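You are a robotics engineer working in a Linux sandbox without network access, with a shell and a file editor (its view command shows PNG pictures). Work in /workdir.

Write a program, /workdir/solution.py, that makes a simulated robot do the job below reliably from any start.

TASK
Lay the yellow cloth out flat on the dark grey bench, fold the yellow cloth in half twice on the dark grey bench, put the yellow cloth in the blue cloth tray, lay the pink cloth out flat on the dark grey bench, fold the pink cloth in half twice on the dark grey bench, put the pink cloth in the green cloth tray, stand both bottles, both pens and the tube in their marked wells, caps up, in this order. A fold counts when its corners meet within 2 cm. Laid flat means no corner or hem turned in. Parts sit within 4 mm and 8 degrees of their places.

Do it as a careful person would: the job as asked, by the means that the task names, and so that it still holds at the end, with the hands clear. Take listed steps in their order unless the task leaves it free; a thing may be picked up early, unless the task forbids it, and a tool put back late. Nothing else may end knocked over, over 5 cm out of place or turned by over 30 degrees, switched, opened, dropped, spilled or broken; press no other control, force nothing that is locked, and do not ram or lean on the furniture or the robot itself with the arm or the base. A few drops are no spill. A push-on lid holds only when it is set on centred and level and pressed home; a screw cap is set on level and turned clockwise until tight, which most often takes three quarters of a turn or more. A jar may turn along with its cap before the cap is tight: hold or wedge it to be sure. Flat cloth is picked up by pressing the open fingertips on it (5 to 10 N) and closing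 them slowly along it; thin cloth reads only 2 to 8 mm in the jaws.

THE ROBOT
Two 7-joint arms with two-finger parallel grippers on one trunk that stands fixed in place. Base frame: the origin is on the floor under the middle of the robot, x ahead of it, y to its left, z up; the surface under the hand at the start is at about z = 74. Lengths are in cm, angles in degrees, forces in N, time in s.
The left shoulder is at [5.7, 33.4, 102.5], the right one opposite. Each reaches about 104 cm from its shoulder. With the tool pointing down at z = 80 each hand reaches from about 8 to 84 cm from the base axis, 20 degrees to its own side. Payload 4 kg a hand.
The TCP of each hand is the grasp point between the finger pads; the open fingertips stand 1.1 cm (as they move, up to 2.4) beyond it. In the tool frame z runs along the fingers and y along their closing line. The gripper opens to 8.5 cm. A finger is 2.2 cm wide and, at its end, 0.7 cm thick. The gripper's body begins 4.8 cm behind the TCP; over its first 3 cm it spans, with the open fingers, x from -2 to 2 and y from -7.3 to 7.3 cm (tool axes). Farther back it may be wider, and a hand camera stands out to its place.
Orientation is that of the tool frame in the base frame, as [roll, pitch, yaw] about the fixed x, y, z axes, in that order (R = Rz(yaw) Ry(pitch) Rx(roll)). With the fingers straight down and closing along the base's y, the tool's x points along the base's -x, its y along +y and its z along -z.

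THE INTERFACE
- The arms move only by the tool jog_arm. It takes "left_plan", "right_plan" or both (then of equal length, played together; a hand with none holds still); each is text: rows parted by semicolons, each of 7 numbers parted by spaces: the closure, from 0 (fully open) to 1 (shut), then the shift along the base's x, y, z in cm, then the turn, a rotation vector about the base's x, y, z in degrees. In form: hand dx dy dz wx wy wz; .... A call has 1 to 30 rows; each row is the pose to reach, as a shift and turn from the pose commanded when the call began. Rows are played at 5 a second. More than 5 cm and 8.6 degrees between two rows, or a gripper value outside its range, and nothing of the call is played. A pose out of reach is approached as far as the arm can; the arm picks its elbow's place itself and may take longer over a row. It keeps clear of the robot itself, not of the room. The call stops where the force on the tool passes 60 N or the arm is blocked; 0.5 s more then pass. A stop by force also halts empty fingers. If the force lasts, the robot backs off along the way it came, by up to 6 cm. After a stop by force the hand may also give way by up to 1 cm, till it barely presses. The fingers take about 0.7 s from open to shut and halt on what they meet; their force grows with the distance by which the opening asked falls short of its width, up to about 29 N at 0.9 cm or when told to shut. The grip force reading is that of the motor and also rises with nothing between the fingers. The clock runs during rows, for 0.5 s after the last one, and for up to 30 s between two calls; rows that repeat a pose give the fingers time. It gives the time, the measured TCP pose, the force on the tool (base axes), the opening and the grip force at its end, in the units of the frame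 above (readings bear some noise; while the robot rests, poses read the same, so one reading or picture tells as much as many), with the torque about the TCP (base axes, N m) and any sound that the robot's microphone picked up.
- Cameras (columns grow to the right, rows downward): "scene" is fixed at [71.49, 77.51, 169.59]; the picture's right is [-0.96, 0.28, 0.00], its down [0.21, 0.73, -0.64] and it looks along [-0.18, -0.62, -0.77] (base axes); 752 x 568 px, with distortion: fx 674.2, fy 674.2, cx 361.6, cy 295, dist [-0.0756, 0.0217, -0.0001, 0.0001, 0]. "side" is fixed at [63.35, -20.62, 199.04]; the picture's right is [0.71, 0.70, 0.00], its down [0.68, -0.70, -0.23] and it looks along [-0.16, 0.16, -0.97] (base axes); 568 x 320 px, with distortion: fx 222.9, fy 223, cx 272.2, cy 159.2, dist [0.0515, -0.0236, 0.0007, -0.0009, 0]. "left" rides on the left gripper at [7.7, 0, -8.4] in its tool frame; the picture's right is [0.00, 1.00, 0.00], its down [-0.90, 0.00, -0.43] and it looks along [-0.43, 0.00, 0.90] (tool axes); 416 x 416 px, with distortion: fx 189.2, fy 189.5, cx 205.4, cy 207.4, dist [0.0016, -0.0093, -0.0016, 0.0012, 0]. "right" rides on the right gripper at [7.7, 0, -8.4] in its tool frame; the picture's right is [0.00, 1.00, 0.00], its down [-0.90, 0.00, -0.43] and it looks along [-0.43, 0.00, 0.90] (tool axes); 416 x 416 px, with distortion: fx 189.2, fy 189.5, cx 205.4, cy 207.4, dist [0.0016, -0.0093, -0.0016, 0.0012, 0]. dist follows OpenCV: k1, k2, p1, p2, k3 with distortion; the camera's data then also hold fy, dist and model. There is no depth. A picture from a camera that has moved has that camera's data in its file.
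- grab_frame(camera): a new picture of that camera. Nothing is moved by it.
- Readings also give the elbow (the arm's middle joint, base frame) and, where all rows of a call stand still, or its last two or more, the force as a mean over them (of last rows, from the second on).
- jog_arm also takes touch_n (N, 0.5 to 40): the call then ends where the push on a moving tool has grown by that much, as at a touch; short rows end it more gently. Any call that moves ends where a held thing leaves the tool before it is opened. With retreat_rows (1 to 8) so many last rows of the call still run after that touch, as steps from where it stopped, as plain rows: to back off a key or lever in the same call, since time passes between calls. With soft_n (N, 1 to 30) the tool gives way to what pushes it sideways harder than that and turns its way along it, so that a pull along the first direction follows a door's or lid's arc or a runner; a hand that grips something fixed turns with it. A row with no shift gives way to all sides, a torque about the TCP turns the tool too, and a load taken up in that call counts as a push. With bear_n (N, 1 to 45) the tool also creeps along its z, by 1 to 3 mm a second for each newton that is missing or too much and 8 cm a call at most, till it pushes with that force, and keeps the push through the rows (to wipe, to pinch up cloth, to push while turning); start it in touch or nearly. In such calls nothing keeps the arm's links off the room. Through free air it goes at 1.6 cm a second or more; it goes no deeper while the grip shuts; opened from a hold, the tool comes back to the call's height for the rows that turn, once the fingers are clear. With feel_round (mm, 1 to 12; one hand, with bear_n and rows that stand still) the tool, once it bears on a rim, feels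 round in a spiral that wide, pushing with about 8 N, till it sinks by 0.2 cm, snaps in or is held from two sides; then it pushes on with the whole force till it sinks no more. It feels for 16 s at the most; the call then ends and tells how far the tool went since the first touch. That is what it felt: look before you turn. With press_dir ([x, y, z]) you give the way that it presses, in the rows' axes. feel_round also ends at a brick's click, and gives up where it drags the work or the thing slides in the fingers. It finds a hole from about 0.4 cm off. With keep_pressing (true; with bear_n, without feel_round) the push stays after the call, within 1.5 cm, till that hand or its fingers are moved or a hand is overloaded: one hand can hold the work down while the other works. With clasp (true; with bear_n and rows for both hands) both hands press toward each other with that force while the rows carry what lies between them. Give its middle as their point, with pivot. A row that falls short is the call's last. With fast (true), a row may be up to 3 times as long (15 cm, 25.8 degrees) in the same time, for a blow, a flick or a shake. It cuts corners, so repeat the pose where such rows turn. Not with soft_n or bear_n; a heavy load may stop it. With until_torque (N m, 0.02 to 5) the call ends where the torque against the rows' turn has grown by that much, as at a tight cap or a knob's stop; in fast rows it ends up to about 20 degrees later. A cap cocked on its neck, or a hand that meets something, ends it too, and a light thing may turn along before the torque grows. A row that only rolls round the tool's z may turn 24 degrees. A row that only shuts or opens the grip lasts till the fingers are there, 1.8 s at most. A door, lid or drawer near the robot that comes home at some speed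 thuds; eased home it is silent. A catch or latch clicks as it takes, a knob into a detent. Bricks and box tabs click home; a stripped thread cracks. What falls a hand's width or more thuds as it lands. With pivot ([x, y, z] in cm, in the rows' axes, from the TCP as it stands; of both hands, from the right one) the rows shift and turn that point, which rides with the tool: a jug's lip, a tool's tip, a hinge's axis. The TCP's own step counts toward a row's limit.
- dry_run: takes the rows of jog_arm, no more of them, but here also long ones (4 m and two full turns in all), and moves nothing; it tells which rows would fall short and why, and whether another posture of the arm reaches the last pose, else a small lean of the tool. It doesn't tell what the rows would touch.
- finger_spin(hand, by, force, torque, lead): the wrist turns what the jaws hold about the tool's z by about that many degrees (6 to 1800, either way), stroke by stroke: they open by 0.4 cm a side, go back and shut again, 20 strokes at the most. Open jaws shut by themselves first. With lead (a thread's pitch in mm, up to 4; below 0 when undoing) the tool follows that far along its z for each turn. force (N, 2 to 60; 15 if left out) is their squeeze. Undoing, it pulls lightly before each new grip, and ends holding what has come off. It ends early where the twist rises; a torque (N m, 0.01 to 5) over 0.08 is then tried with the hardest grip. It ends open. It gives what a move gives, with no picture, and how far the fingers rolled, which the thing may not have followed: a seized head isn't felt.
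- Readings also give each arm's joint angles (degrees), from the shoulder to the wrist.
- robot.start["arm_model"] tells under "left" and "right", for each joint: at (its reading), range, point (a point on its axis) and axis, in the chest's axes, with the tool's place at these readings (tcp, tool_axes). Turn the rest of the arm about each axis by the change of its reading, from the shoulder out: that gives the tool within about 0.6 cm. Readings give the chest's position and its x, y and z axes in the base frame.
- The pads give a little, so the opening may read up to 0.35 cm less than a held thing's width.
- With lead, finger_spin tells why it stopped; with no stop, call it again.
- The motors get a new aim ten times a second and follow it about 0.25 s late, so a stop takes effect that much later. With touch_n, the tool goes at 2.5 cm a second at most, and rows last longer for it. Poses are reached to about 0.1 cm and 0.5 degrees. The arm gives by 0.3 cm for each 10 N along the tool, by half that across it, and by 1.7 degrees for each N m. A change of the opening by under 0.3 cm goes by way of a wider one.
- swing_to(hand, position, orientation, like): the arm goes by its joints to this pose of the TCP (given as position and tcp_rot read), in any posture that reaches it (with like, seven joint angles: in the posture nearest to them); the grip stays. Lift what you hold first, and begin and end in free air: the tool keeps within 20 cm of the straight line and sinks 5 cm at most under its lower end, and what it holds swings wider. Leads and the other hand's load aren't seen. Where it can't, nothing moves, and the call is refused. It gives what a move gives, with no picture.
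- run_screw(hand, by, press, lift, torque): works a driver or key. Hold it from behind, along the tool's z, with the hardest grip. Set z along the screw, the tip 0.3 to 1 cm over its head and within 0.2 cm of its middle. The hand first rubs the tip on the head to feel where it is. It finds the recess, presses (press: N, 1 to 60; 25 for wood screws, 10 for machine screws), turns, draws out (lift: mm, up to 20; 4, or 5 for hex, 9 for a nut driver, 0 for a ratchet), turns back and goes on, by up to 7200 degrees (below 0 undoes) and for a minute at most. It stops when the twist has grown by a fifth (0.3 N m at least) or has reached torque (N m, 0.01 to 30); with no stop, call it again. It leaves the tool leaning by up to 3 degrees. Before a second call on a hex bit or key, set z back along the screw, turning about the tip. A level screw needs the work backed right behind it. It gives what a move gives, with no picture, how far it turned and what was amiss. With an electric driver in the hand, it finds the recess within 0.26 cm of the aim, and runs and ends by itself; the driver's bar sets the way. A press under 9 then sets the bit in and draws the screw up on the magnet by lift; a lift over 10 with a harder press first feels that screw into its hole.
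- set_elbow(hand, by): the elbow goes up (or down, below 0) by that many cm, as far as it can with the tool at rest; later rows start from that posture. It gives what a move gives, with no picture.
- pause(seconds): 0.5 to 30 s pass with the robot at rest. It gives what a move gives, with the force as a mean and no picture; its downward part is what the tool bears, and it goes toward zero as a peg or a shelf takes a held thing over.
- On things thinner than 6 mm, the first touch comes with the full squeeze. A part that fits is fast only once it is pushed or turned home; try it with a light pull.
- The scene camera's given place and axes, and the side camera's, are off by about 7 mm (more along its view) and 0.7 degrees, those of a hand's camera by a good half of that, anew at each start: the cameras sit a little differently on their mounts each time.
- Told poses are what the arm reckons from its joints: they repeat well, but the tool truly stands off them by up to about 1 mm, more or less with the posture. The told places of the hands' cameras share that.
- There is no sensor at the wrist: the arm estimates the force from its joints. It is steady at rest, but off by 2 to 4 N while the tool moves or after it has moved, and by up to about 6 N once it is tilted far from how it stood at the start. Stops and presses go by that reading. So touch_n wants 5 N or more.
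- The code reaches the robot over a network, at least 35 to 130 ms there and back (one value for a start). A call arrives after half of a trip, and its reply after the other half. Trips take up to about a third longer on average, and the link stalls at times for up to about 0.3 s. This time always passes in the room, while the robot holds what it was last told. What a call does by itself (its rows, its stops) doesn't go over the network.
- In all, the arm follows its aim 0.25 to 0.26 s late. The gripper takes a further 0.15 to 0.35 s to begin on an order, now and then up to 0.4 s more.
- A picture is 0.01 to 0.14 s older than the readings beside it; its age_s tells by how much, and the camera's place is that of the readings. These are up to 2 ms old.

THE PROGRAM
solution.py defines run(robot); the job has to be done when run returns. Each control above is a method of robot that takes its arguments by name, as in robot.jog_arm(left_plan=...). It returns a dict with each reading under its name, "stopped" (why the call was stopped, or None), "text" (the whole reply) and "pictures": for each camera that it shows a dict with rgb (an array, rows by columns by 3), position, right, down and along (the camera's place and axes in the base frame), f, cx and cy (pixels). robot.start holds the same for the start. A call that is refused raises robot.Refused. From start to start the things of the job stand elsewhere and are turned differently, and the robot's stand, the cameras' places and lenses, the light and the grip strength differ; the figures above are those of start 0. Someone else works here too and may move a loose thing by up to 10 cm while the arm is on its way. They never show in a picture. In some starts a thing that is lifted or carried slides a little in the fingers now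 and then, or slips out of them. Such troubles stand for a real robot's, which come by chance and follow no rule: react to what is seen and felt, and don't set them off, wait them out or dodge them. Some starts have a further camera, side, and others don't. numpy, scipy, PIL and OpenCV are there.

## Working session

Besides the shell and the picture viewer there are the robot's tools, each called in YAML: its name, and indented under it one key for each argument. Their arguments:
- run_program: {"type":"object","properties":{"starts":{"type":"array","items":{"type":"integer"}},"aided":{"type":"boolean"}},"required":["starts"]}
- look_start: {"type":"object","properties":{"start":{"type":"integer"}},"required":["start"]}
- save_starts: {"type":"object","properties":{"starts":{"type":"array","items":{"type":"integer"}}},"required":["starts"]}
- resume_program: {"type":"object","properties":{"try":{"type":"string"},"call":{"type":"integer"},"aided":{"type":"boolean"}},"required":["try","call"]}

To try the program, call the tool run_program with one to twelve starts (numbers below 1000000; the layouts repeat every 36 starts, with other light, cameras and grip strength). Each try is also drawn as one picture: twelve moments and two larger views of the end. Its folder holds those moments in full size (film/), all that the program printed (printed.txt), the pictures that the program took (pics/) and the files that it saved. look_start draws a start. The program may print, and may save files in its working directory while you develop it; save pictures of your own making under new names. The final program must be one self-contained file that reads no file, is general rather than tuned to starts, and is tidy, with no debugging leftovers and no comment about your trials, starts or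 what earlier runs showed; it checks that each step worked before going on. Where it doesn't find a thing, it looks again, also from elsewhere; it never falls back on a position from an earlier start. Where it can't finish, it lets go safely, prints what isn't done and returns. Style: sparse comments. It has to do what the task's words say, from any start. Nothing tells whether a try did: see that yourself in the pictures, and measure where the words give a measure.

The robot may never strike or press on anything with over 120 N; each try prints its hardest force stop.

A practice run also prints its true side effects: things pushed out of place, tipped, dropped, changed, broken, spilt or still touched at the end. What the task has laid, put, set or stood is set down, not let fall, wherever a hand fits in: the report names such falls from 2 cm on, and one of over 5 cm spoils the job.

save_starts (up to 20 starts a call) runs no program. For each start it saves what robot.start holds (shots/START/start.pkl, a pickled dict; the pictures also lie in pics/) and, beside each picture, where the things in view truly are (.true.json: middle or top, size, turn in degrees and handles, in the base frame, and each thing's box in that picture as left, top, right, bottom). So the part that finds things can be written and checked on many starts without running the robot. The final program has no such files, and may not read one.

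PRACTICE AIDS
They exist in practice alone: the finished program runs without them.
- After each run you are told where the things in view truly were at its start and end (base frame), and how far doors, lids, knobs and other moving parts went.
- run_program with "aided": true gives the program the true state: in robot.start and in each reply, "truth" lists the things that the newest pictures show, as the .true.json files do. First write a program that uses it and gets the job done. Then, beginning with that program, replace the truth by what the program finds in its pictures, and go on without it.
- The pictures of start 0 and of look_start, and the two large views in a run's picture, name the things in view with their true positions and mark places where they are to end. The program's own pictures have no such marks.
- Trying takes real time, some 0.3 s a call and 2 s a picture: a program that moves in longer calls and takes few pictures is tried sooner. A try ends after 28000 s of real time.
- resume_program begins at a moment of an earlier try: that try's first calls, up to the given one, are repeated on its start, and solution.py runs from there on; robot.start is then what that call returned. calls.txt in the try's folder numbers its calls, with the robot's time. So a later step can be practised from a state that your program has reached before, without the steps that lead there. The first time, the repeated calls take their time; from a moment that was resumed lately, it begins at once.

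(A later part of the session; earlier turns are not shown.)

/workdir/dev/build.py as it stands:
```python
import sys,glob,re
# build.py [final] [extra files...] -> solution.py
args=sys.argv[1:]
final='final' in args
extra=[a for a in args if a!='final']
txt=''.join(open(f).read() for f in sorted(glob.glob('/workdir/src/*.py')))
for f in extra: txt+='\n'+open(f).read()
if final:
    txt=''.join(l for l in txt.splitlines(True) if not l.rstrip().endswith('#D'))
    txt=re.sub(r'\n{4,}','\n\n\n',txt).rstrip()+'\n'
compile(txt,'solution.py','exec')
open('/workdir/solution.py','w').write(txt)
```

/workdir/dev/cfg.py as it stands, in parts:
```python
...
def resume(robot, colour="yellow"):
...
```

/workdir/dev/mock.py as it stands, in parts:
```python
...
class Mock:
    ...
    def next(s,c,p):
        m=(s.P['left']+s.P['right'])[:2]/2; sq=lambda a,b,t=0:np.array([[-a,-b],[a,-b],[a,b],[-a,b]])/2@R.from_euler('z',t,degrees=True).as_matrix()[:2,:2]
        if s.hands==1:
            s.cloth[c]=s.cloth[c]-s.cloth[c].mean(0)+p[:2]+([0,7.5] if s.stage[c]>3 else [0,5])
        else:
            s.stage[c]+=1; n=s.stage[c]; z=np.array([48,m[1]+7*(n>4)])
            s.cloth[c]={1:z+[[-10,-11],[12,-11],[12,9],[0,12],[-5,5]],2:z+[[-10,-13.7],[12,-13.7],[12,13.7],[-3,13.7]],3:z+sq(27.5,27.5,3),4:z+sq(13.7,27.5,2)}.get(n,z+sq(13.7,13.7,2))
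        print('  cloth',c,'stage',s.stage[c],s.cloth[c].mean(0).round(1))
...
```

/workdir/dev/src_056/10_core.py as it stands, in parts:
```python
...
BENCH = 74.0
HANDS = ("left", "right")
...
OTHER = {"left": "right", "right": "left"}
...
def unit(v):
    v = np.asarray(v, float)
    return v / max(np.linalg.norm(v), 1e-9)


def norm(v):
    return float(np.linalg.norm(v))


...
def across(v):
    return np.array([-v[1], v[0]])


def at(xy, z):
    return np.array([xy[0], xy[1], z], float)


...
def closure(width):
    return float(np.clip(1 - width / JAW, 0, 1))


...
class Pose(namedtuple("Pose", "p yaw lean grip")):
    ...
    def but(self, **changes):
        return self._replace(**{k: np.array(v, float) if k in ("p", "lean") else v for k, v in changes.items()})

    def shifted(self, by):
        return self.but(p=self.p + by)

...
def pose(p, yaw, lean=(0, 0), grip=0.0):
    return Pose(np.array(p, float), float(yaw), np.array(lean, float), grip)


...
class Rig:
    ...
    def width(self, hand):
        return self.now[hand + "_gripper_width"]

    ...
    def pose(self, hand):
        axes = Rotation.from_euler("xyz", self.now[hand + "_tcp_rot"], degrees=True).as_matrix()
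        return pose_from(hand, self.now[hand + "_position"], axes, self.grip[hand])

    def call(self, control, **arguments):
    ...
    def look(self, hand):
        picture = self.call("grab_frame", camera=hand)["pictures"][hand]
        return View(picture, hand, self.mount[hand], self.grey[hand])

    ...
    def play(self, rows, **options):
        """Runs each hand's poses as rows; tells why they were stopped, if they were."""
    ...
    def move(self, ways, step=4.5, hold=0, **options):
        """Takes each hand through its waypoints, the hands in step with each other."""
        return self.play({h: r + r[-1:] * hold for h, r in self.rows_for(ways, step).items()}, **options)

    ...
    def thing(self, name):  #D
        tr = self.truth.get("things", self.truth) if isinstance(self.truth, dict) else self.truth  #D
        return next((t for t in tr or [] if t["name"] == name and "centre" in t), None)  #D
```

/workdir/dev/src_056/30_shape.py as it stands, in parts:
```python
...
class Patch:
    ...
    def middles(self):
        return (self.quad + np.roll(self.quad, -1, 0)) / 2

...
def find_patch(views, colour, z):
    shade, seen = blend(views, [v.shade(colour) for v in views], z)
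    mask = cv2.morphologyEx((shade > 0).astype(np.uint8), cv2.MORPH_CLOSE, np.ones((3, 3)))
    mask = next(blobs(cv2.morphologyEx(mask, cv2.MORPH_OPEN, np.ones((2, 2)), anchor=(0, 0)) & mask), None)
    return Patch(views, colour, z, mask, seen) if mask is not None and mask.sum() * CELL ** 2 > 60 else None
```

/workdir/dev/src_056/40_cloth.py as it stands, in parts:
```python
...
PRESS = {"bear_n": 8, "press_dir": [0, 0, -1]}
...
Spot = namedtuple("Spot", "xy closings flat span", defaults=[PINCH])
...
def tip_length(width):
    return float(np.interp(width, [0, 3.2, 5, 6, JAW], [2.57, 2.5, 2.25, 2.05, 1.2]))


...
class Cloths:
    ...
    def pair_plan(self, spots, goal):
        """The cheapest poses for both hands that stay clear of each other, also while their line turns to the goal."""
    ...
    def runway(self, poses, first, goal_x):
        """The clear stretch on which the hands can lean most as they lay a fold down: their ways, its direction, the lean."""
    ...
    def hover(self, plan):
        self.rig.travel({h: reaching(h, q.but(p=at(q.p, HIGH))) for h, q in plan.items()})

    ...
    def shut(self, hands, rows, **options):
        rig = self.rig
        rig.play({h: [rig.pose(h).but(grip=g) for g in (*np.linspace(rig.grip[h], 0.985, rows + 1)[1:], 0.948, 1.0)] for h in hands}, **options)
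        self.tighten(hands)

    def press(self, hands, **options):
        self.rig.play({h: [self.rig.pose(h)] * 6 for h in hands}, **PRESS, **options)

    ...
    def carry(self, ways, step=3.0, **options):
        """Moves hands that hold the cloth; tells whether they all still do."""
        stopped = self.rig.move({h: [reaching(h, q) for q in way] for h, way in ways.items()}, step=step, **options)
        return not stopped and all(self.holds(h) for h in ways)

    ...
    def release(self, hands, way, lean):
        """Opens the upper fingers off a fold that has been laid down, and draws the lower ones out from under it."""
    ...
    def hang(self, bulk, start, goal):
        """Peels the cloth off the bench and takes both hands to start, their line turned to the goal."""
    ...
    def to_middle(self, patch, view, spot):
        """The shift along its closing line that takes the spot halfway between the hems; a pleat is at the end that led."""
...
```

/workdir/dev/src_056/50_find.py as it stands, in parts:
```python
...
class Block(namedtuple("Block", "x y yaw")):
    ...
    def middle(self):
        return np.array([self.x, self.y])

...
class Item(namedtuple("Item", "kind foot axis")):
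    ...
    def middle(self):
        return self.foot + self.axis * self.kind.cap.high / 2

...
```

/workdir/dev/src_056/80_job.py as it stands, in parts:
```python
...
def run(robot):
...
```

```bash
cd /workdir && cat src/20_view.py src/30_shape.py; cat dev/lib.py dev/last.py dev/mont.py
```

```text
# ---------------------------------------------------------------- pictures

CAMERA = np.array([7.7, 0.0, -8.4])
CLEAR_ROWS = 232
MAP_CORNER, MAP_SHAPE, CELL = np.array([12.0, -66.0]), (470, 660), 0.2
# Hue range and least saturation, once the bench is made neutral grey.
COLOURS = {
    "yellow": (41, 60, 0.42), "pink": (-26, -2, 0.24), "red": (-4, 14, 0.42), "orange": (26, 46, 0.34),
    "green": (105, 165, 0.2), "blue": (205, 232, 0.3),
}


class View:
    """A hand camera's picture, with the camera's mounting error taken out."""

    def __init__(self, picture, hand, mount, usual_grey=None):
        self.picture, self.hand, self.usual_grey = picture, hand, usual_grey
        self.rgb = picture["rgb"]
        self.focal = np.array([picture["f"], picture.get("fy", picture["f"])])
        self.middle = np.array([picture["cx"], picture["cy"]])
        self.dist = np.array(picture.get("dist", np.zeros(5)), float)
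        self.shades = {}
        self.remount(mount)

    def remount(self, mount):
        told = np.array([self.picture[k] for k in ("right", "down", "along")], float).T
        self.place = np.array(self.picture["position"], float) + told @ mount[:3]
        self.axes = told @ Rotation.from_rotvec(mount[3:], degrees=True).as_matrix()

    def project(self, points):
        d = (np.asarray(points, float) - self.place) @ self.axes
        x, y = (d[..., i] / np.maximum(d[..., 2], 1e-3) for i in (0, 1))
        k1, k2, p1, p2, _ = self.dist
        r = np.minimum(x * x + y * y, 3.0)
        gain = 1 + k1 * r + k2 * r * r
        u = x * gain + 2 * p1 * x * y + p2 * (r + 2 * x * x)
        v = y * gain + p1 * (r + 2 * y * y) + 2 * p2 * x * y
        return np.stack([u, v], -1) * self.focal + self.middle

    def rays(self, pixels):
        plain = ((np.asarray(pixels, float).reshape(-1, 2) - self.middle) / self.focal)[:, None]
        xy = cv2.undistortPoints(plain, np.eye(3), self.dist)[:, 0]
        return np.column_stack([xy, np.ones(len(xy))]) @ self.axes.T

    def on_level(self, pixels, z):
        rays = self.rays(pixels)
        return (self.place + rays * ((z - self.place[2]) / rays[:, 2:]))[:, :2]

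    def read(self, image, points):
        """The image at a grid of points in space, and which of them it shows."""
        uv = self.project(points).astype(np.float32)
        seen = (uv.min(-1) > 2) & (uv[..., 0] < image.shape[1] - 3) & (uv[..., 1] < CLEAR_ROWS)
        return cv2.remap(image, uv[..., 0], uv[..., 1], cv2.INTER_LINEAR), seen

    def from_above(self, image, z):
        """The image as a map of the level z (rows along x, columns along y), and where it shows that level."""
        points = MAP_CORNER + CELL * np.moveaxis(np.indices(MAP_SHAPE), 0, -1)
        return self.read(image, np.dstack([points, np.full(MAP_SHAPE, z)]))

    @cached_property
    def clear(self):
        """The pixels that the open fingers don't cover."""
        rows, columns = np.indices(self.rgb.shape[:2])
        return (rows < CLEAR_ROWS) | ((rows < 315) & (np.abs(columns - self.middle[0]) < 22))

    @cached_property
    def smoothed(self):
        return cv2.GaussianBlur(self.rgb.astype(np.float32), (0, 0), 0.6)

    @cached_property
    def grey(self):
        """The bench's colour in this picture."""
        pixels = np.argwhere(np.ones((CLEAR_ROWS // 4, self.rgb.shape[1] // 4))) * 4
        places, samples = self.on_level(pixels[:, ::-1], BENCH), self.smoothed[pixels[:, 0], pixels[:, 1]]
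        if self.usual_grey is None:
            dull = np.ptp(samples, axis=1) < 0.33 * samples.max(1)
        else:
            tints = samples / self.usual_grey
            dull = (np.ptp(tints, axis=1) < 0.18 * tints.max(1)) & (tints.max(1) < 1.5)
            if dull.sum() < 300:
                return self.usual_grey
        central = dull & (np.abs(places - [58, 0]) < [26, 38]).all(1)
        samples = samples[central if central.sum() > 300 else dull]
        low, high = np.percentile(samples.sum(1), [20, 50])
        return samples[(samples.sum(1) >= low) & (samples.sum(1) <= high)].mean(0)

    @cached_property
    def hsv(self):
        """Hue, saturation and brightness, with the bench as neutral grey of brightness 1."""
        return cv2.cvtColor(self.smoothed / self.grey, cv2.COLOR_RGB2HSV)

    def shade(self, colour):
        """From 1 where a pixel has the colour to -1 where it has not."""
        if colour not in self.shades:
            hue, saturation, light = np.moveaxis(self.hsv, -1, 0)
            if colour == "white":
                fit = np.minimum((light - 1.55) / 0.3, (0.3 - saturation) / 0.1)
            elif colour == "black":
                fit = np.minimum((0.72 - light) / 0.15, (0.45 - saturation) / 0.1)
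            else:
                low, high, least = COLOURS[colour]
                inside = (high - low) / 2 - np.abs(wrap(hue - (low + high) / 2))
                fit = np.minimum(np.minimum(inside / 2, (saturation - least) / 0.12), (light - 0.3) / 0.1)
            self.shades[colour] = np.clip(fit, -1, 1).astype(np.float32)
        return self.shades[colour]

    def at_fingertips(self, colour):
        """For each open finger, whether the colour shows at its tip."""
        tips = [int(self.middle[0]) + side for side in (-70, 70)]
        return np.array([(self.shade(colour)[CLEAR_ROWS - 8:CLEAR_ROWS + 10, tip - 16:tip + 16] > 0).sum() > 60 for tip in tips])


def blend(views, images, z):
    """Mean map of the level z over the views that show each place; -1 where none does."""
    maps = [view.from_above(image, z) for view, image in zip(views, images)]
    count = sum(seen.astype(np.float32) for _, seen in maps)
    return np.where(count > 0, sum(image * seen for image, seen in maps) / np.maximum(count, 1), -1), count > 0


def blobs(mask):
    """The mask's connected pieces, largest first."""
    count, labels, stats, _ = cv2.connectedComponentsWithStats(mask.astype(np.uint8))
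    return (labels == i for i in sorted(range(1, count), key=lambda i: -stats[i, cv2.CC_STAT_AREA]))


def outline(mask):
    contours = cv2.findContours(mask.astype(np.uint8), cv2.RETR_EXTERNAL, cv2.CHAIN_APPROX_NONE)[0]
    return max(contours, key=len)[:, 0, ::-1]


def calibrate(views):
    """The camera's offset from its told place that makes the rays to like marks in the views meet."""
    z = BENCH + 1
    maps = []
    for view in views:
        light = np.log(view.rgb.astype(np.float32).mean(2) + 10)
        light, seen = view.from_above(light, z)
        detail = cv2.GaussianBlur(light, (0, 0), 1) - cv2.GaussianBlur(light, (0, 0), 12)
        maps.append((np.clip(128 + 110 * detail, 0, 255).astype(np.uint8), cv2.erode(seen.astype(np.uint8), np.ones((21, 21)))))
    pairs = []
    for i, j in itertools.permutations(range(len(views)), 2):
        (first, seen_first), (second, seen_second) = maps[i], maps[j]
        marks = cv2.goodFeaturesToTrack(first, 120, 0.03, 6, mask=seen_first & seen_second, blockSize=7)
        if marks is None:
            continue
        there, found, misfit = cv2.calcOpticalFlowPyrLK(first, second, marks, None, winSize=(13, 13), maxLevel=2)
        back = cv2.calcOpticalFlowPyrLK(second, first, there, None, winSize=(13, 13), maxLevel=2)[0]
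        good = (found[:, 0] == 1) & (np.linalg.norm(back - marks, axis=-1)[:, 0] < 0.4) & (misfit[:, 0] < 12)
        if good.any():
            places = [np.column_stack([MAP_CORNER + CELL * m[good, 0, ::-1], np.full(good.sum(), z)]) for m in (marks, there)]
            pairs.append((views[i], views[i].project(places[0]), views[j], views[j].project(places[1])))

    def misses(mount):
        for view in views:
            view.remount(mount)
        gaps = [mount / 0.25 * 0.05]
        for first, pixels, second, others in pairs:
            rays, base = first.rays(pixels), second.place - first.place
            normal = np.cross(rays, base)
            other = second.rays(others)
            gap = np.sum(normal * other, 1) / np.linalg.norm(normal, axis=1) / np.linalg.norm(other, axis=1)
            gaps.append(gap * (second.place[2] - z))
        return np.concatenate(gaps)

    mount = np.zeros(6)
    for scale in (0.3, 0.1, 0.05):
        mount = least_squares(misses, mount, loss="cauchy", f_scale=scale).x
    for view in views:
        view.remount(mount)
    left = misses(mount)  #D
    log("mount", mount, "marks", len(left), "median gap", float(np.median(np.abs(left))))  #D
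    return mount



# ---------------------------------------------------------------- cloth outlines

CLOTH = 27.5
HALF = CLOTH / 2
Corner = namedtuple("Corner", "xy index edges runs")


class Patch:
    """A cloth's outline and creases, as it lies on the bench."""

    def __init__(self, views, colour, z, mask, seen):
        self.views, self.colour, self.level = views, colour, z
        cells = outline(mask)
        self.mask = cv2.fillPoly(np.zeros(MAP_SHAPE, np.uint8), [cells[:, ::-1].copy()], 1)
        self.rim = MAP_CORNER + CELL * cells
        self.area = float(self.mask.sum()) * CELL ** 2
        self.middle = MAP_CORNER + CELL * np.argwhere(self.mask).mean(0)
        self.whole = not (cv2.dilate(self.mask, np.ones((5, 5))) > seen).any()
        self.depth = CELL * cv2.distanceTransform(self.mask, cv2.DIST_L2, 5)
        self.slopes, count = np.zeros((2, *MAP_SHAPE)), np.zeros(MAP_SHAPE)
        for view in views:
            light, shown = view.from_above(np.log(view.hsv[..., 2] + 0.05), z)
            shown = cv2.erode((shown & (view.from_above(view.shade(colour), z)[0] > 0)).astype(np.uint8), np.ones((7, 7)))
            self.slopes += np.array(np.gradient(cv2.GaussianBlur(light, (0, 0), 1.5))) / CELL * shown
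            count += shown
        self.slopes /= np.maximum(count, 1)

    @staticmethod
    def sample(image, points):
        cells = np.clip(np.round((np.asarray(points) - MAP_CORNER) / CELL).astype(int), 0, np.array(MAP_SHAPE) - 1)
        return image[..., cells[..., 0], cells[..., 1]]

    def slopes_round(self, xy, radius):
        offsets = np.argwhere(np.ones((21, 21))) / 10 - 1
        return self.sample(self.slopes, xy + radius * offsets[np.hypot(*offsets.T) <= 1])

    def roughness(self, xy, radius=3.2):
        return float(np.percentile(np.hypot(*self.slopes_round(xy, radius)), 90))

    @cached_property
    def unevenness(self):
        return float(np.percentile(np.hypot(*self.slopes)[self.depth > min(1.2, self.depth.max() / 2)], 98))

    def over_creases(self, xy):
        """The direction that crosses the creases round a place."""
        slopes = self.slopes_round(xy, 3.5)
        return np.linalg.eigh(slopes @ slopes.T)[1][:, 1]

    def walk(self, index, way):
        """Rim points from one on, in one direction."""
        return self.rim[(index + way * np.arange(len(self.rim) // 2)) % len(self.rim)]

    @cached_property
    def corners(self):
        """The square corners of the rim, each with the directions and lengths of its two straight edges."""
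        ahead, behind = np.roll(self.rim, -12, 0) - self.rim, np.roll(self.rim, 12, 0) - self.rim
        bend = np.sum(ahead * behind, 1) / np.linalg.norm(ahead, axis=1).clip(0.1) / np.linalg.norm(behind, axis=1).clip(0.1)
        convex = self.sample(self.mask, self.rim + (ahead + behind) / 3) > 0
        found = []
        for i in np.flatnonzero(convex & (bend > -0.5) & (bend == np.max([np.roll(bend, k) for k in range(-10, 11)], axis=0))):
            lines, runs = [], []
            for way in (1, -1):
                points = self.walk(i, way)
                near = points[5:30].astype(np.float32)
                along = cv2.fitLine(near, cv2.DIST_L2, 0, 0.01, 0.01)[:2, 0].astype(float)
                lines.append((along * np.sign(along @ (near[-1] - near[0])), near.mean(0)))
                ends = range(10, len(points), 2)
                stray = (np.abs((points[:n] - points[0]) @ across(unit(points[n] - points[0]))).max() for n in ends)
                last = next((n for n, s in zip(ends, stray) if s > 0.55 + 0.02 * n * CELL), ends[-1])
                runs.append(norm(points[last - 4] - points[0]))
            edges = [along for along, _ in lines]
            if abs(edges[0] @ edges[1]) < 0.3 and min(runs) > 3.5:
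                xy = np.linalg.solve([across(e) for e in edges], [across(e) @ on for e, on in lines])
                if norm(xy - self.rim[i]) < 1.0 and all(norm(xy - c.xy) > 2 for c in found):
                    found.append(Corner(xy, int(i), edges, runs))
        for k, xy in enumerate(self.quad if self.dent < 0.9 else ()):  # a tip that is turned in hides its corner
            i = int(np.argmin(np.linalg.norm(self.rim - xy, axis=1)))
            hems = sorted((self.quad[j % 4] - xy for j in (k - 1, k + 1)), key=lambda hem: -unit(hem) @ (self.walk(i, 1)[30] - xy))
            if norm(self.rim[i] - xy) < 2.4 and abs(unit(hems[0]) @ unit(hems[1])) < 0.15 and all(norm(xy - c.xy) > 3 for c in found):
                found.append(Corner(xy, i, [unit(hem) for hem in hems], [norm(hem) for hem in hems]))
        return found

    @cached_property
    def quad(self):
        """Corners of the four straight lines that fit the rim best."""
        box = cv2.boxPoints(cv2.minAreaRect(self.rim.astype(np.float32))).astype(float)
        for _ in range(2):
            lines = []
            for a, b in zip(box, np.roll(box, -1, 0)):
                along, normal = unit(b - a), across(unit(b - a))
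                t, off = (self.rim - a) @ along, (self.rim - a) @ normal
                near = self.rim[(t > 2) & (t < norm(b - a) - 2) & (np.abs(off) < 2.5)]
                if len(near) > 10:
                    fit = cv2.fitLine(near.astype(np.float32), cv2.DIST_L1, 0, 0.01, 0.01)[:, 0].astype(float)
                    normal, a = across(fit[:2]), fit[2:]
                lines.append((normal, normal @ a))
            pairs = [(lines[k - 1], lines[k]) for k in range(4)]
            if min(abs(across(p[0]) @ q[0]) for p, q in pairs) < 0.7:
                break
            box = np.array([np.linalg.solve([p[0], q[0]], [p[1], q[1]]) for p, q in pairs])
        return box

    @cached_property
    def sides(self):
        return np.linalg.norm(np.roll(self.quad, -1, 0) - self.quad, axis=1)

    @cached_property
    def middles(self):
        return (self.quad + np.roll(self.quad, -1, 0)) / 2

    @cached_property
    def partings(self):
        """How far the rim and its four straight lines part at most: along the sides, and at the corners too."""
        border = np.concatenate([np.linspace(a, b, 100) for a, b in zip(self.quad, np.roll(self.quad, -1, 0))])
        apart = np.linalg.norm(border[:, None] - self.rim, axis=-1)
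        gaps = np.concatenate([apart.min(1), apart.min(0)])
        from_corner = np.linalg.norm(np.concatenate([border, self.rim])[:, None] - self.quad, axis=-1).min(1)
        return float(gaps[from_corner > 3.5].max(initial=0)), float(gaps.max())

    @property
    def dent(self):
        return self.partings[0]

    def spans(self, length, width, slack, dent, notch):
        """Whether the outline is a neat rectangle of this size."""
        sides = np.roll(self.sides, int(self.sides[::2].sum() < self.sides[1::2].sum()))
        return self.whole and np.abs(sides - [length, width] * 2).max() < slack and self.dent < dent and self.partings[1] < notch

    def notch(self, corner, hems):
        """Where the two hems near a corner would meet, and how far the cloth falls short of that place."""
        normals, offsets = [across(hem) for hem in hems], []
        for hem, normal in zip(hems, normals):
            along, off = (self.rim - corner) @ hem, (self.rim - corner) @ normal
            near = off[(along > 3) & (along < 8) & (np.abs(off) < 1.5)]
            if len(near) < 10:
                return None
            offsets.append(np.median(near))
        meeting = corner + np.linalg.solve(normals, offsets)
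        return meeting, float(((self.rim - meeting) @ unit(hems[0] + hems[1])).min())


def find_patch(views, colour, z):
    shade, seen = blend(views, [v.shade(colour) for v in views], z)
    mask = cv2.morphologyEx((shade > 0).astype(np.uint8), cv2.MORPH_CLOSE, np.ones((3, 3)))
    mask = next(blobs(cv2.morphologyEx(mask, cv2.MORPH_OPEN, np.ones((2, 2)), anchor=(0, 0)) & mask), None)
    return Patch(views, colour, z, mask, seen) if mask is not None and mask.sum() * CELL ** 2 > 60 else None
import sys,glob,json,pickle,os,numpy as np,cv2
os.chdir('/workdir/v')
exec(''.join(open(f).read() for f in sorted(glob.glob('/workdir/src/*.py'))))
def log(*a): print(*[np.round(x, 2).tolist() if isinstance(x, (np.ndarray, float)) else x for x in a])
def loadpic(f):
    p=json.load(open(f[:-4]+'.json')); p['rgb']=np.ascontiguousarray(cv2.imread(f)[...,::-1]); return p
def truth(s): return json.load(open(f'/workdir/shots/{s%36}/all.json'))
def survey(run,hand):
    vs=[View(p,h,np.zeros(6)) for h,p in pickle.load(open(f'/workdir/runs/{run}/views.pkl','rb')) if h==hand]
    return vs
def save(im,name='a'):
    cv2.imwrite(f'/workdir/v/{name}.png',im[...,::-1] if im.ndim==3 else im)
def states(run):
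    """(call, colour, views, true corners) for each SEEN of a run"""
    run=glob.glob('/workdir/runs/'+run)[0]
    f=open(run+'/seen.pkl','rb'); seen=[]
    while True:
        try: seen.append(pickle.load(f))
        except EOFError: break
    L=open(run+'/log.txt').read().splitlines()
    mounts=dict(zip(HANDS,[np.array(eval(l[6:l.index(']')+1])) for l in L if l.startswith('mount')]))
    grabs=[int(l.split()[0][1:]) for l in L if l.startswith('#') and ' grab ' in l]
    fs=sorted(glob.glob(run+'/pics/*.png'),key=lambda f:int(os.path.basename(f).split('_')[0])); fs=fs[len(fs)-len(grabs):]
    out={}
    for n,col,rim,c in seen:
        vs=[]
        for k in (n-1,n):
            if k in grabs:
                f=fs[grabs.index(k)]; h=f.split('_')[-1][:-4]
                if h in HANDS: vs.append(View(loadpic(f),h,mounts.get(h,np.zeros(6))))
        out[n]=(col,vs,c)
    return out
def crop(im,m,half=19,S=300):
    M=np.array([[-2*half/S/CELL,0,(m[1]+half-MAP_CORNER[1])/CELL],[0,-2*half/S/CELL,(m[0]+half-MAP_CORNER[0])/CELL]])
    return cv2.warpAffine(im,M,(S,S),flags=cv2.INTER_LINEAR|cv2.WARP_INVERSE_MAP)
def px(p,m,half=19,S=300): return (int((m[1]-p[1]+half)/(2*half)*S),int((m[0]-p[0]+half)/(2*half)*S))
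def pics(run):
    fs=sorted(glob.glob(f'/workdir/runs/{run}/pics/*.png'),key=lambda f:int(os.path.basename(f).split('_')[0]))
    L=open(f'/workdir/runs/{run}/log.txt').read().splitlines()
    g=[i for i,l in enumerate(L) if l.startswith('#') and ' grab ' in l]
    return fs[len(fs)-len(g):],g,L
def before(run,key):
    """(line, picture file, mount, block) for each log line that starts with key"""
    fs,g,L=pics(run); out=[]; mount=np.zeros(6); block=None
    for i,l in enumerate(L):
        if l.startswith('wells'): mount=np.array(eval(l.split('mount ')[1].split(' misses')[0])); block=Block(*eval(l.split('block ')[1].split(' mount')[0]))
        if l.startswith(key): out.append((l,fs[max(j for j,x in enumerate(g) if x<i)],mount,block))
    return out
# last.py RUN n size [x0 y0 x1 y1] : the last n pictures of a run, cropped and contrast-stretched
import sys,glob,os,cv2,numpy as np
run=sorted(glob.glob('/workdir/runs/'+sys.argv[1]+'*'))[-1]
fs=sorted(glob.glob(run+'/pics/*.png'),key=lambda f:int(os.path.basename(f).split('_')[0]))
fs=eval('fs['+sys.argv[2]+']'); S=int(sys.argv[3]); ims=[]
for f in fs:
    im=cv2.imread(f)
    if len(sys.argv)>4 and 'scene' not in f:
        x0,y0,x1,y1=map(int,sys.argv[4:8]); im=im[y0:y1,x0:x1]
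    elif 'scene' in f: im=im[130:430,170:470]
    im=cv2.resize(im,(S,S),interpolation=cv2.INTER_CUBIC).astype(np.float32)
    im=im+1.2*(im-cv2.GaussianBlur(im,(0,0),S/30))
    im=np.clip(im,0,255).astype(np.uint8)
    cv2.putText(im,os.path.basename(f)[:-4],(3,12),0,.4,(0,0,255)); ims.append(im)
cols=min(len(ims),max(1,1600//S)); ims+=[ims[0]*0]*(-len(ims)%cols)
cv2.imwrite('/workdir/v/a.png',np.vstack([np.hstack(ims[i:i+cols]) for i in range(0,len(ims),cols)]))
import sys,cv2,numpy as np,os
# usage: mont.py out cols size files...
out,cols,size=sys.argv[1],int(sys.argv[2]),int(sys.argv[3])
ims=[]
for f in sys.argv[4:]:
    im=cv2.imread(f); s=size/max(im.shape[:2])
    im=cv2.resize(im,None,fx=s,fy=s,interpolation=cv2.INTER_CUBIC if s>1 else cv2.INTER_AREA)
    ims.append((im,os.path.basename(f)))
H=max(i.shape[0] for i,_ in ims);W=max(i.shape[1] for i,_ in ims)
rows=-(-len(ims)//cols)
G=np.zeros((rows*H,cols*W,3),np.uint8)
for k,(im,n) in enumerate(ims):
    y,x=k//cols*H,k%cols*W
    G[y:y+im.shape[0],x:x+im.shape[1]]=im
    cv2.putText(G,n[:-4],(x+3,y+14),0,0.5,(0,255,255),1)
cv2.imwrite(out,G)
```

```bash
cd /workdir && python3 dev/cfg.py 056_start88 056_start77 056_start86 056_start95 && cat > dev/y0.py <<'E'
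np.set_printoptions(precision=1, suppress=True, linewidth=200)
def corners(rig, what, cam="scene"):
    rig.call("grab_frame", camera=cam)
    t = rig.thing("yellow cloth")
    if not t: return print(what, "unseen")
    k = np.array(t["own_corners"]) - [0, 0, 74]
    q = max(norm(a - b) for a in k for b in k)
    print(what, "w %.2f %.2f" % (rig.width("left"), rig.width("right")), "z %.1f %.1f" % (rig.pose("left").p[2], rig.pose("right").p[2]), "top %.1f" % (t["top_z"] - 74), "q %.1f" % q, *k)
    return k
def stay(rig, hands, widths, **o):
    rig.play({h: [rig.pose(h).but(grip=closure(w)) for w in widths] for h in hands}, **o)
def up(rig, hands, dz, width=None, n=2):
    rig.play({h: [rig.pose(h).shifted([0, 0, dz]).but(grip=rig.grip[h] if width is None else closure(width))] * n for h in hands})
def down(c, plan):
    c.rig.move({h: [q.shifted([0, 0, 4]), q.shifted([0, 0, 0.8])] for h, q in plan.items()})
    c.press(plan)
def setup(robot, offs=(-5.2, 5.2), span=4.5):
    job, rig, c = resume(robot)
    views = [rig.look(h) for h in HANDS]
    patch = find_patch(views, "yellow", BENCH + 0.4)
    k = np.array(rig.thing("yellow cloth")["own_corners"])[:, :2]
    c.crease = np.array([np.sign(patch.middle[0] - k[:, 0].mean()), 0])
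    lines = [(patch.middles[k], patch.middles[k + 2]) for k in (0, 1)]
    a, b = min(lines, key=lambda line: norm(line[1] - line[0]))
    along = unit(b - a); inward = along * np.sign(along @ c.crease)
    ends = [Spot((a + b) / 2 + d * inward, [across(along)], True, span) for d in offs]
    choices = [(*c.pair_plan(spots, 180), spots) for spots in (dict(zip(HANDS, ends)), dict(zip(HANDS, ends[::-1])))]
    _, plan, spots = min(choices, key=lambda choice: choice[0])
    hem = next(h for h in HANDS if spots[h] is ends[0])
    c.hover(plan)
    views = {h: rig.look(h) for h in HANDS}
    shift = sum(c.to_middle(patch, views[h], spots[h]) for h in HANDS) / 2
    plan = {h: q.shifted(at(shift, 0)) for h, q in plan.items()}
    print("hem", hem, [(q.p, round(q.yaw), q.lean) for q in plan.values()])
    c.mid, c.job = (a + b) / 2, job
    return rig, c, plan, hem, OTHER[hem]
def finish(rig, c):
    corners(rig, "gripped")
    poses = c.hang(np.zeros(2), at(c.mid, BENCH + 17), 180)
    if not poses: return print("lost")
    ways, way, lean = c.runway(poses, False, c.job.trays["blue"][:, 0].mean())
    c.carry({h: ways[h][:1] for h in HANDS}, step=2.5, hold=3)
    corners(rig, "hanging")
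    c.carry(ways, step=2.5)
    c.release(HANDS, way, lean)
    corners(rig, "laid")

def v_unpin(robot, last=2.6, rise=0.9, span=4.5):
    rig, c, plan, hem, cr = setup(robot, span=span)
    down(c, plan)
    stay(rig, HANDS, [*np.linspace(span, last, 7)[1:], last], **PRESS)
    corners(rig, "gathered", hem)
    up(rig, HANDS, rise)
    corners(rig, "risen", hem)
    c.shut(HANDS, 6)
    corners(rig, "shut", hem)
    finish(rig, c)

def v_tent(robot, lift=2.5, last=2.6):
    rig, c, plan, hem, cr = setup(robot)
    down(c, plan)
    stay(rig, HANDS, [*np.linspace(4.5, last, 7)[1:], last], **PRESS)
    up(rig, [hem], 1.0)
    stay(rig, [hem], [4.5] * 3)
    stay(rig, [cr], [*np.linspace(last, 1.3, 5)[1:], 1.3], **PRESS)
    up(rig, [cr], 0.6)
    c.shut([cr], 3)
    corners(rig, "crease", hem)
    rig.move({cr: rig.pose(cr).shifted([0, 0, lift])}, step=1)
    corners(rig, "tent", hem)
    c.shut([hem], 8)
    corners(rig, "shut", hem)
    rig.move({hem: rig.pose(hem).shifted([0, 0, 1.5])}, step=1)
    finish(rig, c)

def v_deep(robot, wide=8.0, last=3.0):
    rig, c, plan, hem, cr = setup(robot)
    down(c, plan)
    stay(rig, HANDS, [*np.linspace(4.5, 2.4, 7)[1:], 2.4], **PRESS)
    up(rig, HANDS, 1.0)
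    stay(rig, HANDS, [wide] * 4)
    corners(rig, "first", hem)
    rig.move({h: rig.pose(h).but(p=at(rig.pose(h).p, BENCH + tip_length(wide) + 0.9)) for h in HANDS})
    c.press(HANDS)
    stay(rig, HANDS, [*np.linspace(wide, last, 11)[1:], last], **PRESS)
    corners(rig, "second", hem)
    up(rig, HANDS, 1.0)
    c.shut(HANDS, 6)
    corners(rig, "shut", hem)
    finish(rig, c)
E
cat > dev/y.sh <<'E'
#!/bin/bash
cd /workdir; printf 'def run(robot):\n    %s\n' "$1" > dev/y1.py; python3 dev/build.py dev/cur.py dev/y0.py dev/y1.py
E
chmod +x dev/y.sh; dev/y.sh "v_unpin(robot)"
```

```text
(no output)
```

resume_program:
  try: "runs/056_start88"
  call: 100
  aided: true

```text
start 88: the program ran to its end; ended at 282 s after 21 calls; force stops 0; side effects: none; picture: runs/057_start88/film.png
truly, at the start (base frame, cm): yellow cloth middle [59.6, 4.9, 75.9], its own corners [[51.7, 7.8, 74.1], [50.9, 0.5, 75.1], [69.0, 3.5, 74.1], [60.3, 12.8, 74.4]], 32% lying open; dark grey bench top [58.8, -3.0, 74.0], turned -90.0 degrees; blue cloth tray top [59.3, -34.5, 74.4], turned -90.0 degrees; pink cloth middle [59.8, -13.4, 75.8], its own corners [[50.8, -16.3, 74.1], [58.0, -14.4, 74.1], [68.8, -20.2, 74.1], [55.9, -16.5, 77.0]], 27% lying open; green cloth tray top [36.8, -34.5, 74.4], turned -90.0 degrees; kit block middle [63.0, 26.2, 75.5], turned -52.0 degrees; alcohol bottle middle [43.0, 30.9, 78.7], turned 66.0 degrees; cleaner bottle middle [35.5, 40.6, 78.7], turned -43.0 degrees; swab tube middle [44.2, 17.9, 78.1], turned -108.0 degrees; flux pen middle [36.2, 29.5, 74.8], turned -3.0 degrees; oil pen middle [27.1, 31.5, 74.8], turned -6.0 degrees; green cloth tray middle [36.8, -34.5, 75.2], turned -90.0 degrees; blue cloth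 tray middle [59.3, -34.5, 75.2], turned -90.0 degrees
truly, at the end (base frame, cm): yellow cloth middle [51.8, -5.2, 74.4], its own corners [[45.6, 1.8, 74.3], [45.5, 1.4, 75.0], [45.3, 0.5, 74.1], [45.7, 1.5, 74.1]], 26% lying open; dark grey bench top [58.8, -3.0, 74.0], turned -90.0 degrees; blue cloth tray top [59.3, -34.5, 74.4], turned -90.0 degrees; pink cloth middle [83.1, -9.7, 75.7], its own corners [[75.3, -11.2, 74.2], [88.5, -6.2, 74.3], [76.1, -13.9, 75.9], [76.7, -16.3, 75.6]], 26% lying open; green cloth tray top [36.8, -34.5, 74.4], turned -90.0 degrees; kit block middle [63.0, 26.2, 75.5], turned -52.0 degrees; alcohol bottle middle [43.0, 30.9, 78.7], turned 66.0 degrees; cleaner bottle middle [35.5, 40.6, 78.7], turned -43.0 degrees; swab tube middle [44.2, 17.9, 78.1], turned -108.0 degrees; flux pen middle [36.2, 29.5, 74.8], turned -3.0 degrees; oil pen middle [27.1, 31.5, 74.8], turned -6.0 degrees; blue cloth tray middle [59.3, -34.5, 75.2], turned -90.0 degrees; green cloth tray middle [36.8, -34.5, 75.2], turned -90.0 degrees; tissue box middle [88.3, -27.0, 76.7], turned -91.0 degrees; finger cot box middle [88.8, -42.0, 77.5], turned -90.0 degrees
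resumed 056_start88
hem left [(array([40.8, -5.5, 76.5]), 179, array([16. , -0.3])), (array([52.4, -5.8, 76.5]), -181, array([-16. ,   0.3]))]
gathered w 2.48 2.52 z 76.7 76.7 top 1.7 q 26.1 [39.9  7.4  0.1] [39.7  7.   0.7] [ 41.1 -18.6   1.7] [ 40.6 -18.5   0.1]
risen w 2.52 2.87 z 77.2 77.1 top 1.7 q 26.3 [39.9  7.5  0.1] [39.8  7.1  0.8] [ 41.2 -18.7   1.7] [ 40.6 -18.6   0.1]
shut w 0.41 0.32 z 77.2 77.1 top 2.3 q 24.4 [40.   6.7  0.1] [40.   6.4  0.8] [ 40.4 -17.6   1.7] [ 39.9 -17.6   0.1]
gripped w 0.41 0.32 z 77.2 77.1 top 2.3 q 24.4 [40.   6.7  0.1] [40.   6.4  0.8] [ 40.4 -17.6   1.7] [ 39.9 -17.6   0.1]
hanging w 0.36 0.32 z 91.2 91.1 top 16.4 q 4.0 [45.6 14.2  2.2] [45.3 15.7  3.2] [45.8 11.7  2.9] [45.6 13.5  2.3]
laid w 2.99 2.96 z 86.3 86.3 top 1.5 q 1.3 [45.6  1.8  0.3] [45.5  1.4  1. ] [45.3  0.5  0.1] [45.7  1.5  0.1]
```

```bash
cd /workdir; dev/y.sh "v_tent(robot)"
```

```text
(no output)
```

resume_program:
  try: "runs/056_start88"
  call: 100
  aided: true

```text
start 88: the program ran to its end; ended at 297 s after 27 calls; force stops 0; side effects: none; picture: runs/058_start88/film.png
truly, at the start (base frame, cm): yellow cloth middle [59.6, 4.9, 75.9], its own corners [[51.7, 7.8, 74.1], [50.9, 0.5, 75.1], [69.0, 3.5, 74.1], [60.3, 12.8, 74.4]], 32% lying open; dark grey bench top [58.8, -3.0, 74.0], turned -90.0 degrees; blue cloth tray top [59.3, -34.5, 74.4], turned -90.0 degrees; pink cloth middle [59.8, -13.4, 75.8], its own corners [[50.8, -16.3, 74.1], [58.0, -14.4, 74.1], [68.8, -20.2, 74.1], [55.9, -16.5, 77.0]], 27% lying open; green cloth tray top [36.8, -34.5, 74.4], turned -90.0 degrees; kit block middle [63.0, 26.2, 75.5], turned -52.0 degrees; alcohol bottle middle [43.0, 30.9, 78.7], turned 66.0 degrees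; cleaner bottle middle [35.5, 40.6, 78.7], turned -43.0 degrees; swab tube middle [44.2, 17.9, 78.1], turned -108.0 degrees; flux pen middle [36.2, 29.5, 74.8], turned -3.0 degrees; oil pen middle [27.1, 31.5, 74.8], turned -6.0 degrees; green cloth tray middle [36.8, -34.5, 75.2], turned -90.0 degrees; blue cloth tray middle [59.3, -34.5, 75.2], turned -90.0 degrees
truly, at the end (base frame, cm): yellow cloth middle [52.0, -5.5, 74.4], its own corners [[45.7, 1.6, 74.2], [45.5, 0.7, 75.0], [45.3, 0.1, 74.1], [45.9, 1.1, 74.1]], 28% lying open; dark grey bench top [58.8, -3.0, 74.0], turned -90.0 degrees; blue cloth tray top [59.3, -34.5, 74.4], turned -90.0 degrees; pink cloth middle [83.1, -9.7, 75.7], its own corners [[75.3, -11.2, 74.2], [88.5, -6.2, 74.3], [76.1, -13.9, 75.9], [76.7, -16.3, 75.6]], 26% lying open; green cloth tray top [36.8, -34.5, 74.4], turned -90.0 degrees; kit block middle [63.0, 26.2, 75.5], turned -52.0 degrees; alcohol bottle middle [43.0, 30.9, 78.7], turned 66.0 degrees; cleaner bottle middle [35.5, 40.6, 78.7], turned -43.0 degrees; swab tube middle [44.2, 17.9, 78.1], turned -108.0 degrees; flux pen middle [36.2, 29.5, 74.8], turned -3.0 degrees; oil pen middle [27.1, 31.5, 74.8], turned -6.0 degrees; blue cloth tray middle [59.3, -34.5, 75.2], turned -90.0 degrees; green cloth tray middle [36.8, -34.5, 75.2], turned -90.0 degrees; tissue box middle [88.3, -27.0, 76.7], turned -91.0 degrees; finger cot box middle [88.8, -42.0, 77.5], turned -90.0 degrees
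resumed 056_start88
hem left [(array([40.8, -5.5, 76.5]), 179, array([16. , -0.3])), (array([52.4, -5.8, 76.5]), -181, array([-16. ,   0.3]))]
crease w 4.49 0.36 z 77.2 76.8 top 2.0 q 26.7 [41.1  7.6  0.1] [40.9  7.2  0.8] [ 42.4 -19.    1.7] [ 41.7 -18.8   0.1]
tent w 4.49 0.36 z 77.2 79.4 top 4.5 q 25.6 [41.4  7.1  0.1] [41.3  6.7  0.8] [ 42.6 -18.4   1.7] [ 41.9 -18.3   0.1]
shut w 0.41 0.36 z 77.2 79.3 top 4.4 q 24.3 [41.2  6.6  0.1] [41.3  6.4  0.8] [ 42.3 -17.6   1.8] [ 41.6 -17.6   0.1]
gripped w 0.41 0.36 z 78.7 79.3 top 4.6 q 23.8 [41.1  6.4  0.1] [41.2  6.1  0.8] [ 42.  -17.3   1.8] [ 41.2 -17.2   0.1]
hanging w 0.41 0.36 z 91.1 91.2 top 17.0 q 4.0 [45.8 15.3  2.6] [45.6 16.1  4. ] [46.  12.2  3. ] [45.9 13.5  2.8]
laid w 2.99 2.96 z 86.3 86.3 top 1.6 q 1.6 [45.7  1.6  0.2] [45.5  0.7  1. ] [45.3  0.1  0.1] [45.9  1.1  0.1]
```

```bash
cd /workdir; dev/y.sh "v_deep(robot)"
```

```text
(no output)
```

resume_program:
  try: "runs/056_start88"
  call: 100
  aided: true

```text
start 88: the program ran to its end; ended at 289 s after 27 calls; force stops 0; side effects: none; picture: runs/059_start88/film.png
truly, at the start (base frame, cm): yellow cloth middle [59.6, 4.9, 75.9], its own corners [[51.7, 7.8, 74.1], [50.9, 0.5, 75.1], [69.0, 3.5, 74.1], [60.3, 12.8, 74.4]], 32% lying open; dark grey bench top [58.8, -3.0, 74.0], turned -90.0 degrees; blue cloth tray top [59.3, -34.5, 74.4], turned -90.0 degrees; pink cloth middle [59.8, -13.4, 75.8], its own corners [[50.8, -16.3, 74.1], [58.0, -14.4, 74.1], [68.8, -20.2, 74.1], [55.9, -16.5, 77.0]], 27% lying open; green cloth tray top [36.8, -34.5, 74.4], turned -90.0 degrees; kit block middle [63.0, 26.2, 75.5], turned -52.0 degrees; alcohol bottle middle [43.0, 30.9, 78.7], turned 66.0 degrees; cleaner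 bottle middle [35.5, 40.6, 78.7], turned -43.0 degrees; swab tube middle [44.2, 17.9, 78.1], turned -108.0 degrees; flux pen middle [36.2, 29.5, 74.8], turned -3.0 degrees; oil pen middle [27.1, 31.5, 74.8], turned -6.0 degrees; green cloth tray middle [36.8, -34.5, 75.2], turned -90.0 degrees; blue cloth tray middle [59.3, -34.5, 75.2], turned -90.0 degrees
truly, at the end (base frame, cm): yellow cloth middle [52.2, -7.1, 74.4], its own corners [[45.6, -0.3, 74.3], [45.6, -0.8, 75.1], [45.7, -1.3, 74.1], [46.0, -0.3, 74.2]], 28% lying open; dark grey bench top [58.8, -3.0, 74.0], turned -90.0 degrees; blue cloth tray top [59.3, -34.5, 74.4], turned -90.0 degrees; pink cloth middle [83.1, -9.7, 75.7], its own corners [[75.3, -11.2, 74.2], [88.5, -6.2, 74.3], [76.1, -13.9, 75.9], [76.7, -16.3, 75.6]], 26% lying open; green cloth tray top [36.8, -34.5, 74.4], turned -90.0 degrees; kit block middle [63.0, 26.2, 75.5], turned -52.0 degrees; alcohol bottle middle [43.0, 30.9, 78.7], turned 66.0 degrees; cleaner bottle middle [35.5, 40.6, 78.7], turned -43.0 degrees; swab tube middle [44.2, 17.9, 78.1], turned -108.0 degrees; flux pen middle [36.2, 29.5, 74.8], turned -3.0 degrees; oil pen middle [27.1, 31.5, 74.8], turned -6.0 degrees; blue cloth tray middle [59.3, -34.5, 75.2], turned -90.0 degrees; green cloth tray middle [36.8, -34.5, 75.2], turned -90.0 degrees; tissue box middle [88.3, -27.0, 76.7], turned -91.0 degrees; finger cot box middle [88.8, -42.0, 77.5], turned -90.0 degrees
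resumed 056_start88
hem left [(array([40.8, -5.5, 76.5]), 179, array([16. , -0.3])), (array([52.4, -5.8, 76.5]), -181, array([-16. ,   0.3]))]
first w 8.01 8.01 z 77.2 77.1 top 1.9 q 26.1 [40.   7.4  0.1] [39.9  7.   0.8] [ 41.1 -18.6   1.7] [ 40.6 -18.5   0.1]
second w 2.84 2.92 z 76.7 76.6 top 3.6 q 20.8 [39.6  4.5  0.1] [39.5  4.1  0.8] [ 41.2 -16.2   1.5] [ 40.9 -16.2   0.1]
shut w 0.53 0.41 z 77.1 77.0 top 3.8 q 20.8 [40.3  4.9  0.1] [40.3  4.6  0.8] [ 40.5 -15.8   1.6] [ 40.  -15.7   0.1]
gripped w 0.53 0.41 z 77.1 77.0 top 3.8 q 20.8 [40.3  4.9  0.1] [40.3  4.6  0.8] [ 40.5 -15.8   1.6] [ 40.  -15.7   0.1]
hanging w 0.48 0.41 z 91.2 91.2 top 17.9 q 3.9 [45.6 15.1  4.5] [45.7 15.9  5.2] [46.4 12.1  4.4] [46.1 13.7  4.2]
laid w 2.96 2.99 z 86.3 86.3 top 1.2 q 1.1 [45.6 -0.3  0.3] [45.6 -0.8  1.1] [45.7 -1.3  0.1] [46.  -0.3  0.2]
```

```bash
cd /workdir; ls runs | tail -5
```

```text
056_start97
056_start98
057_start88
058_start88
059_start88
```

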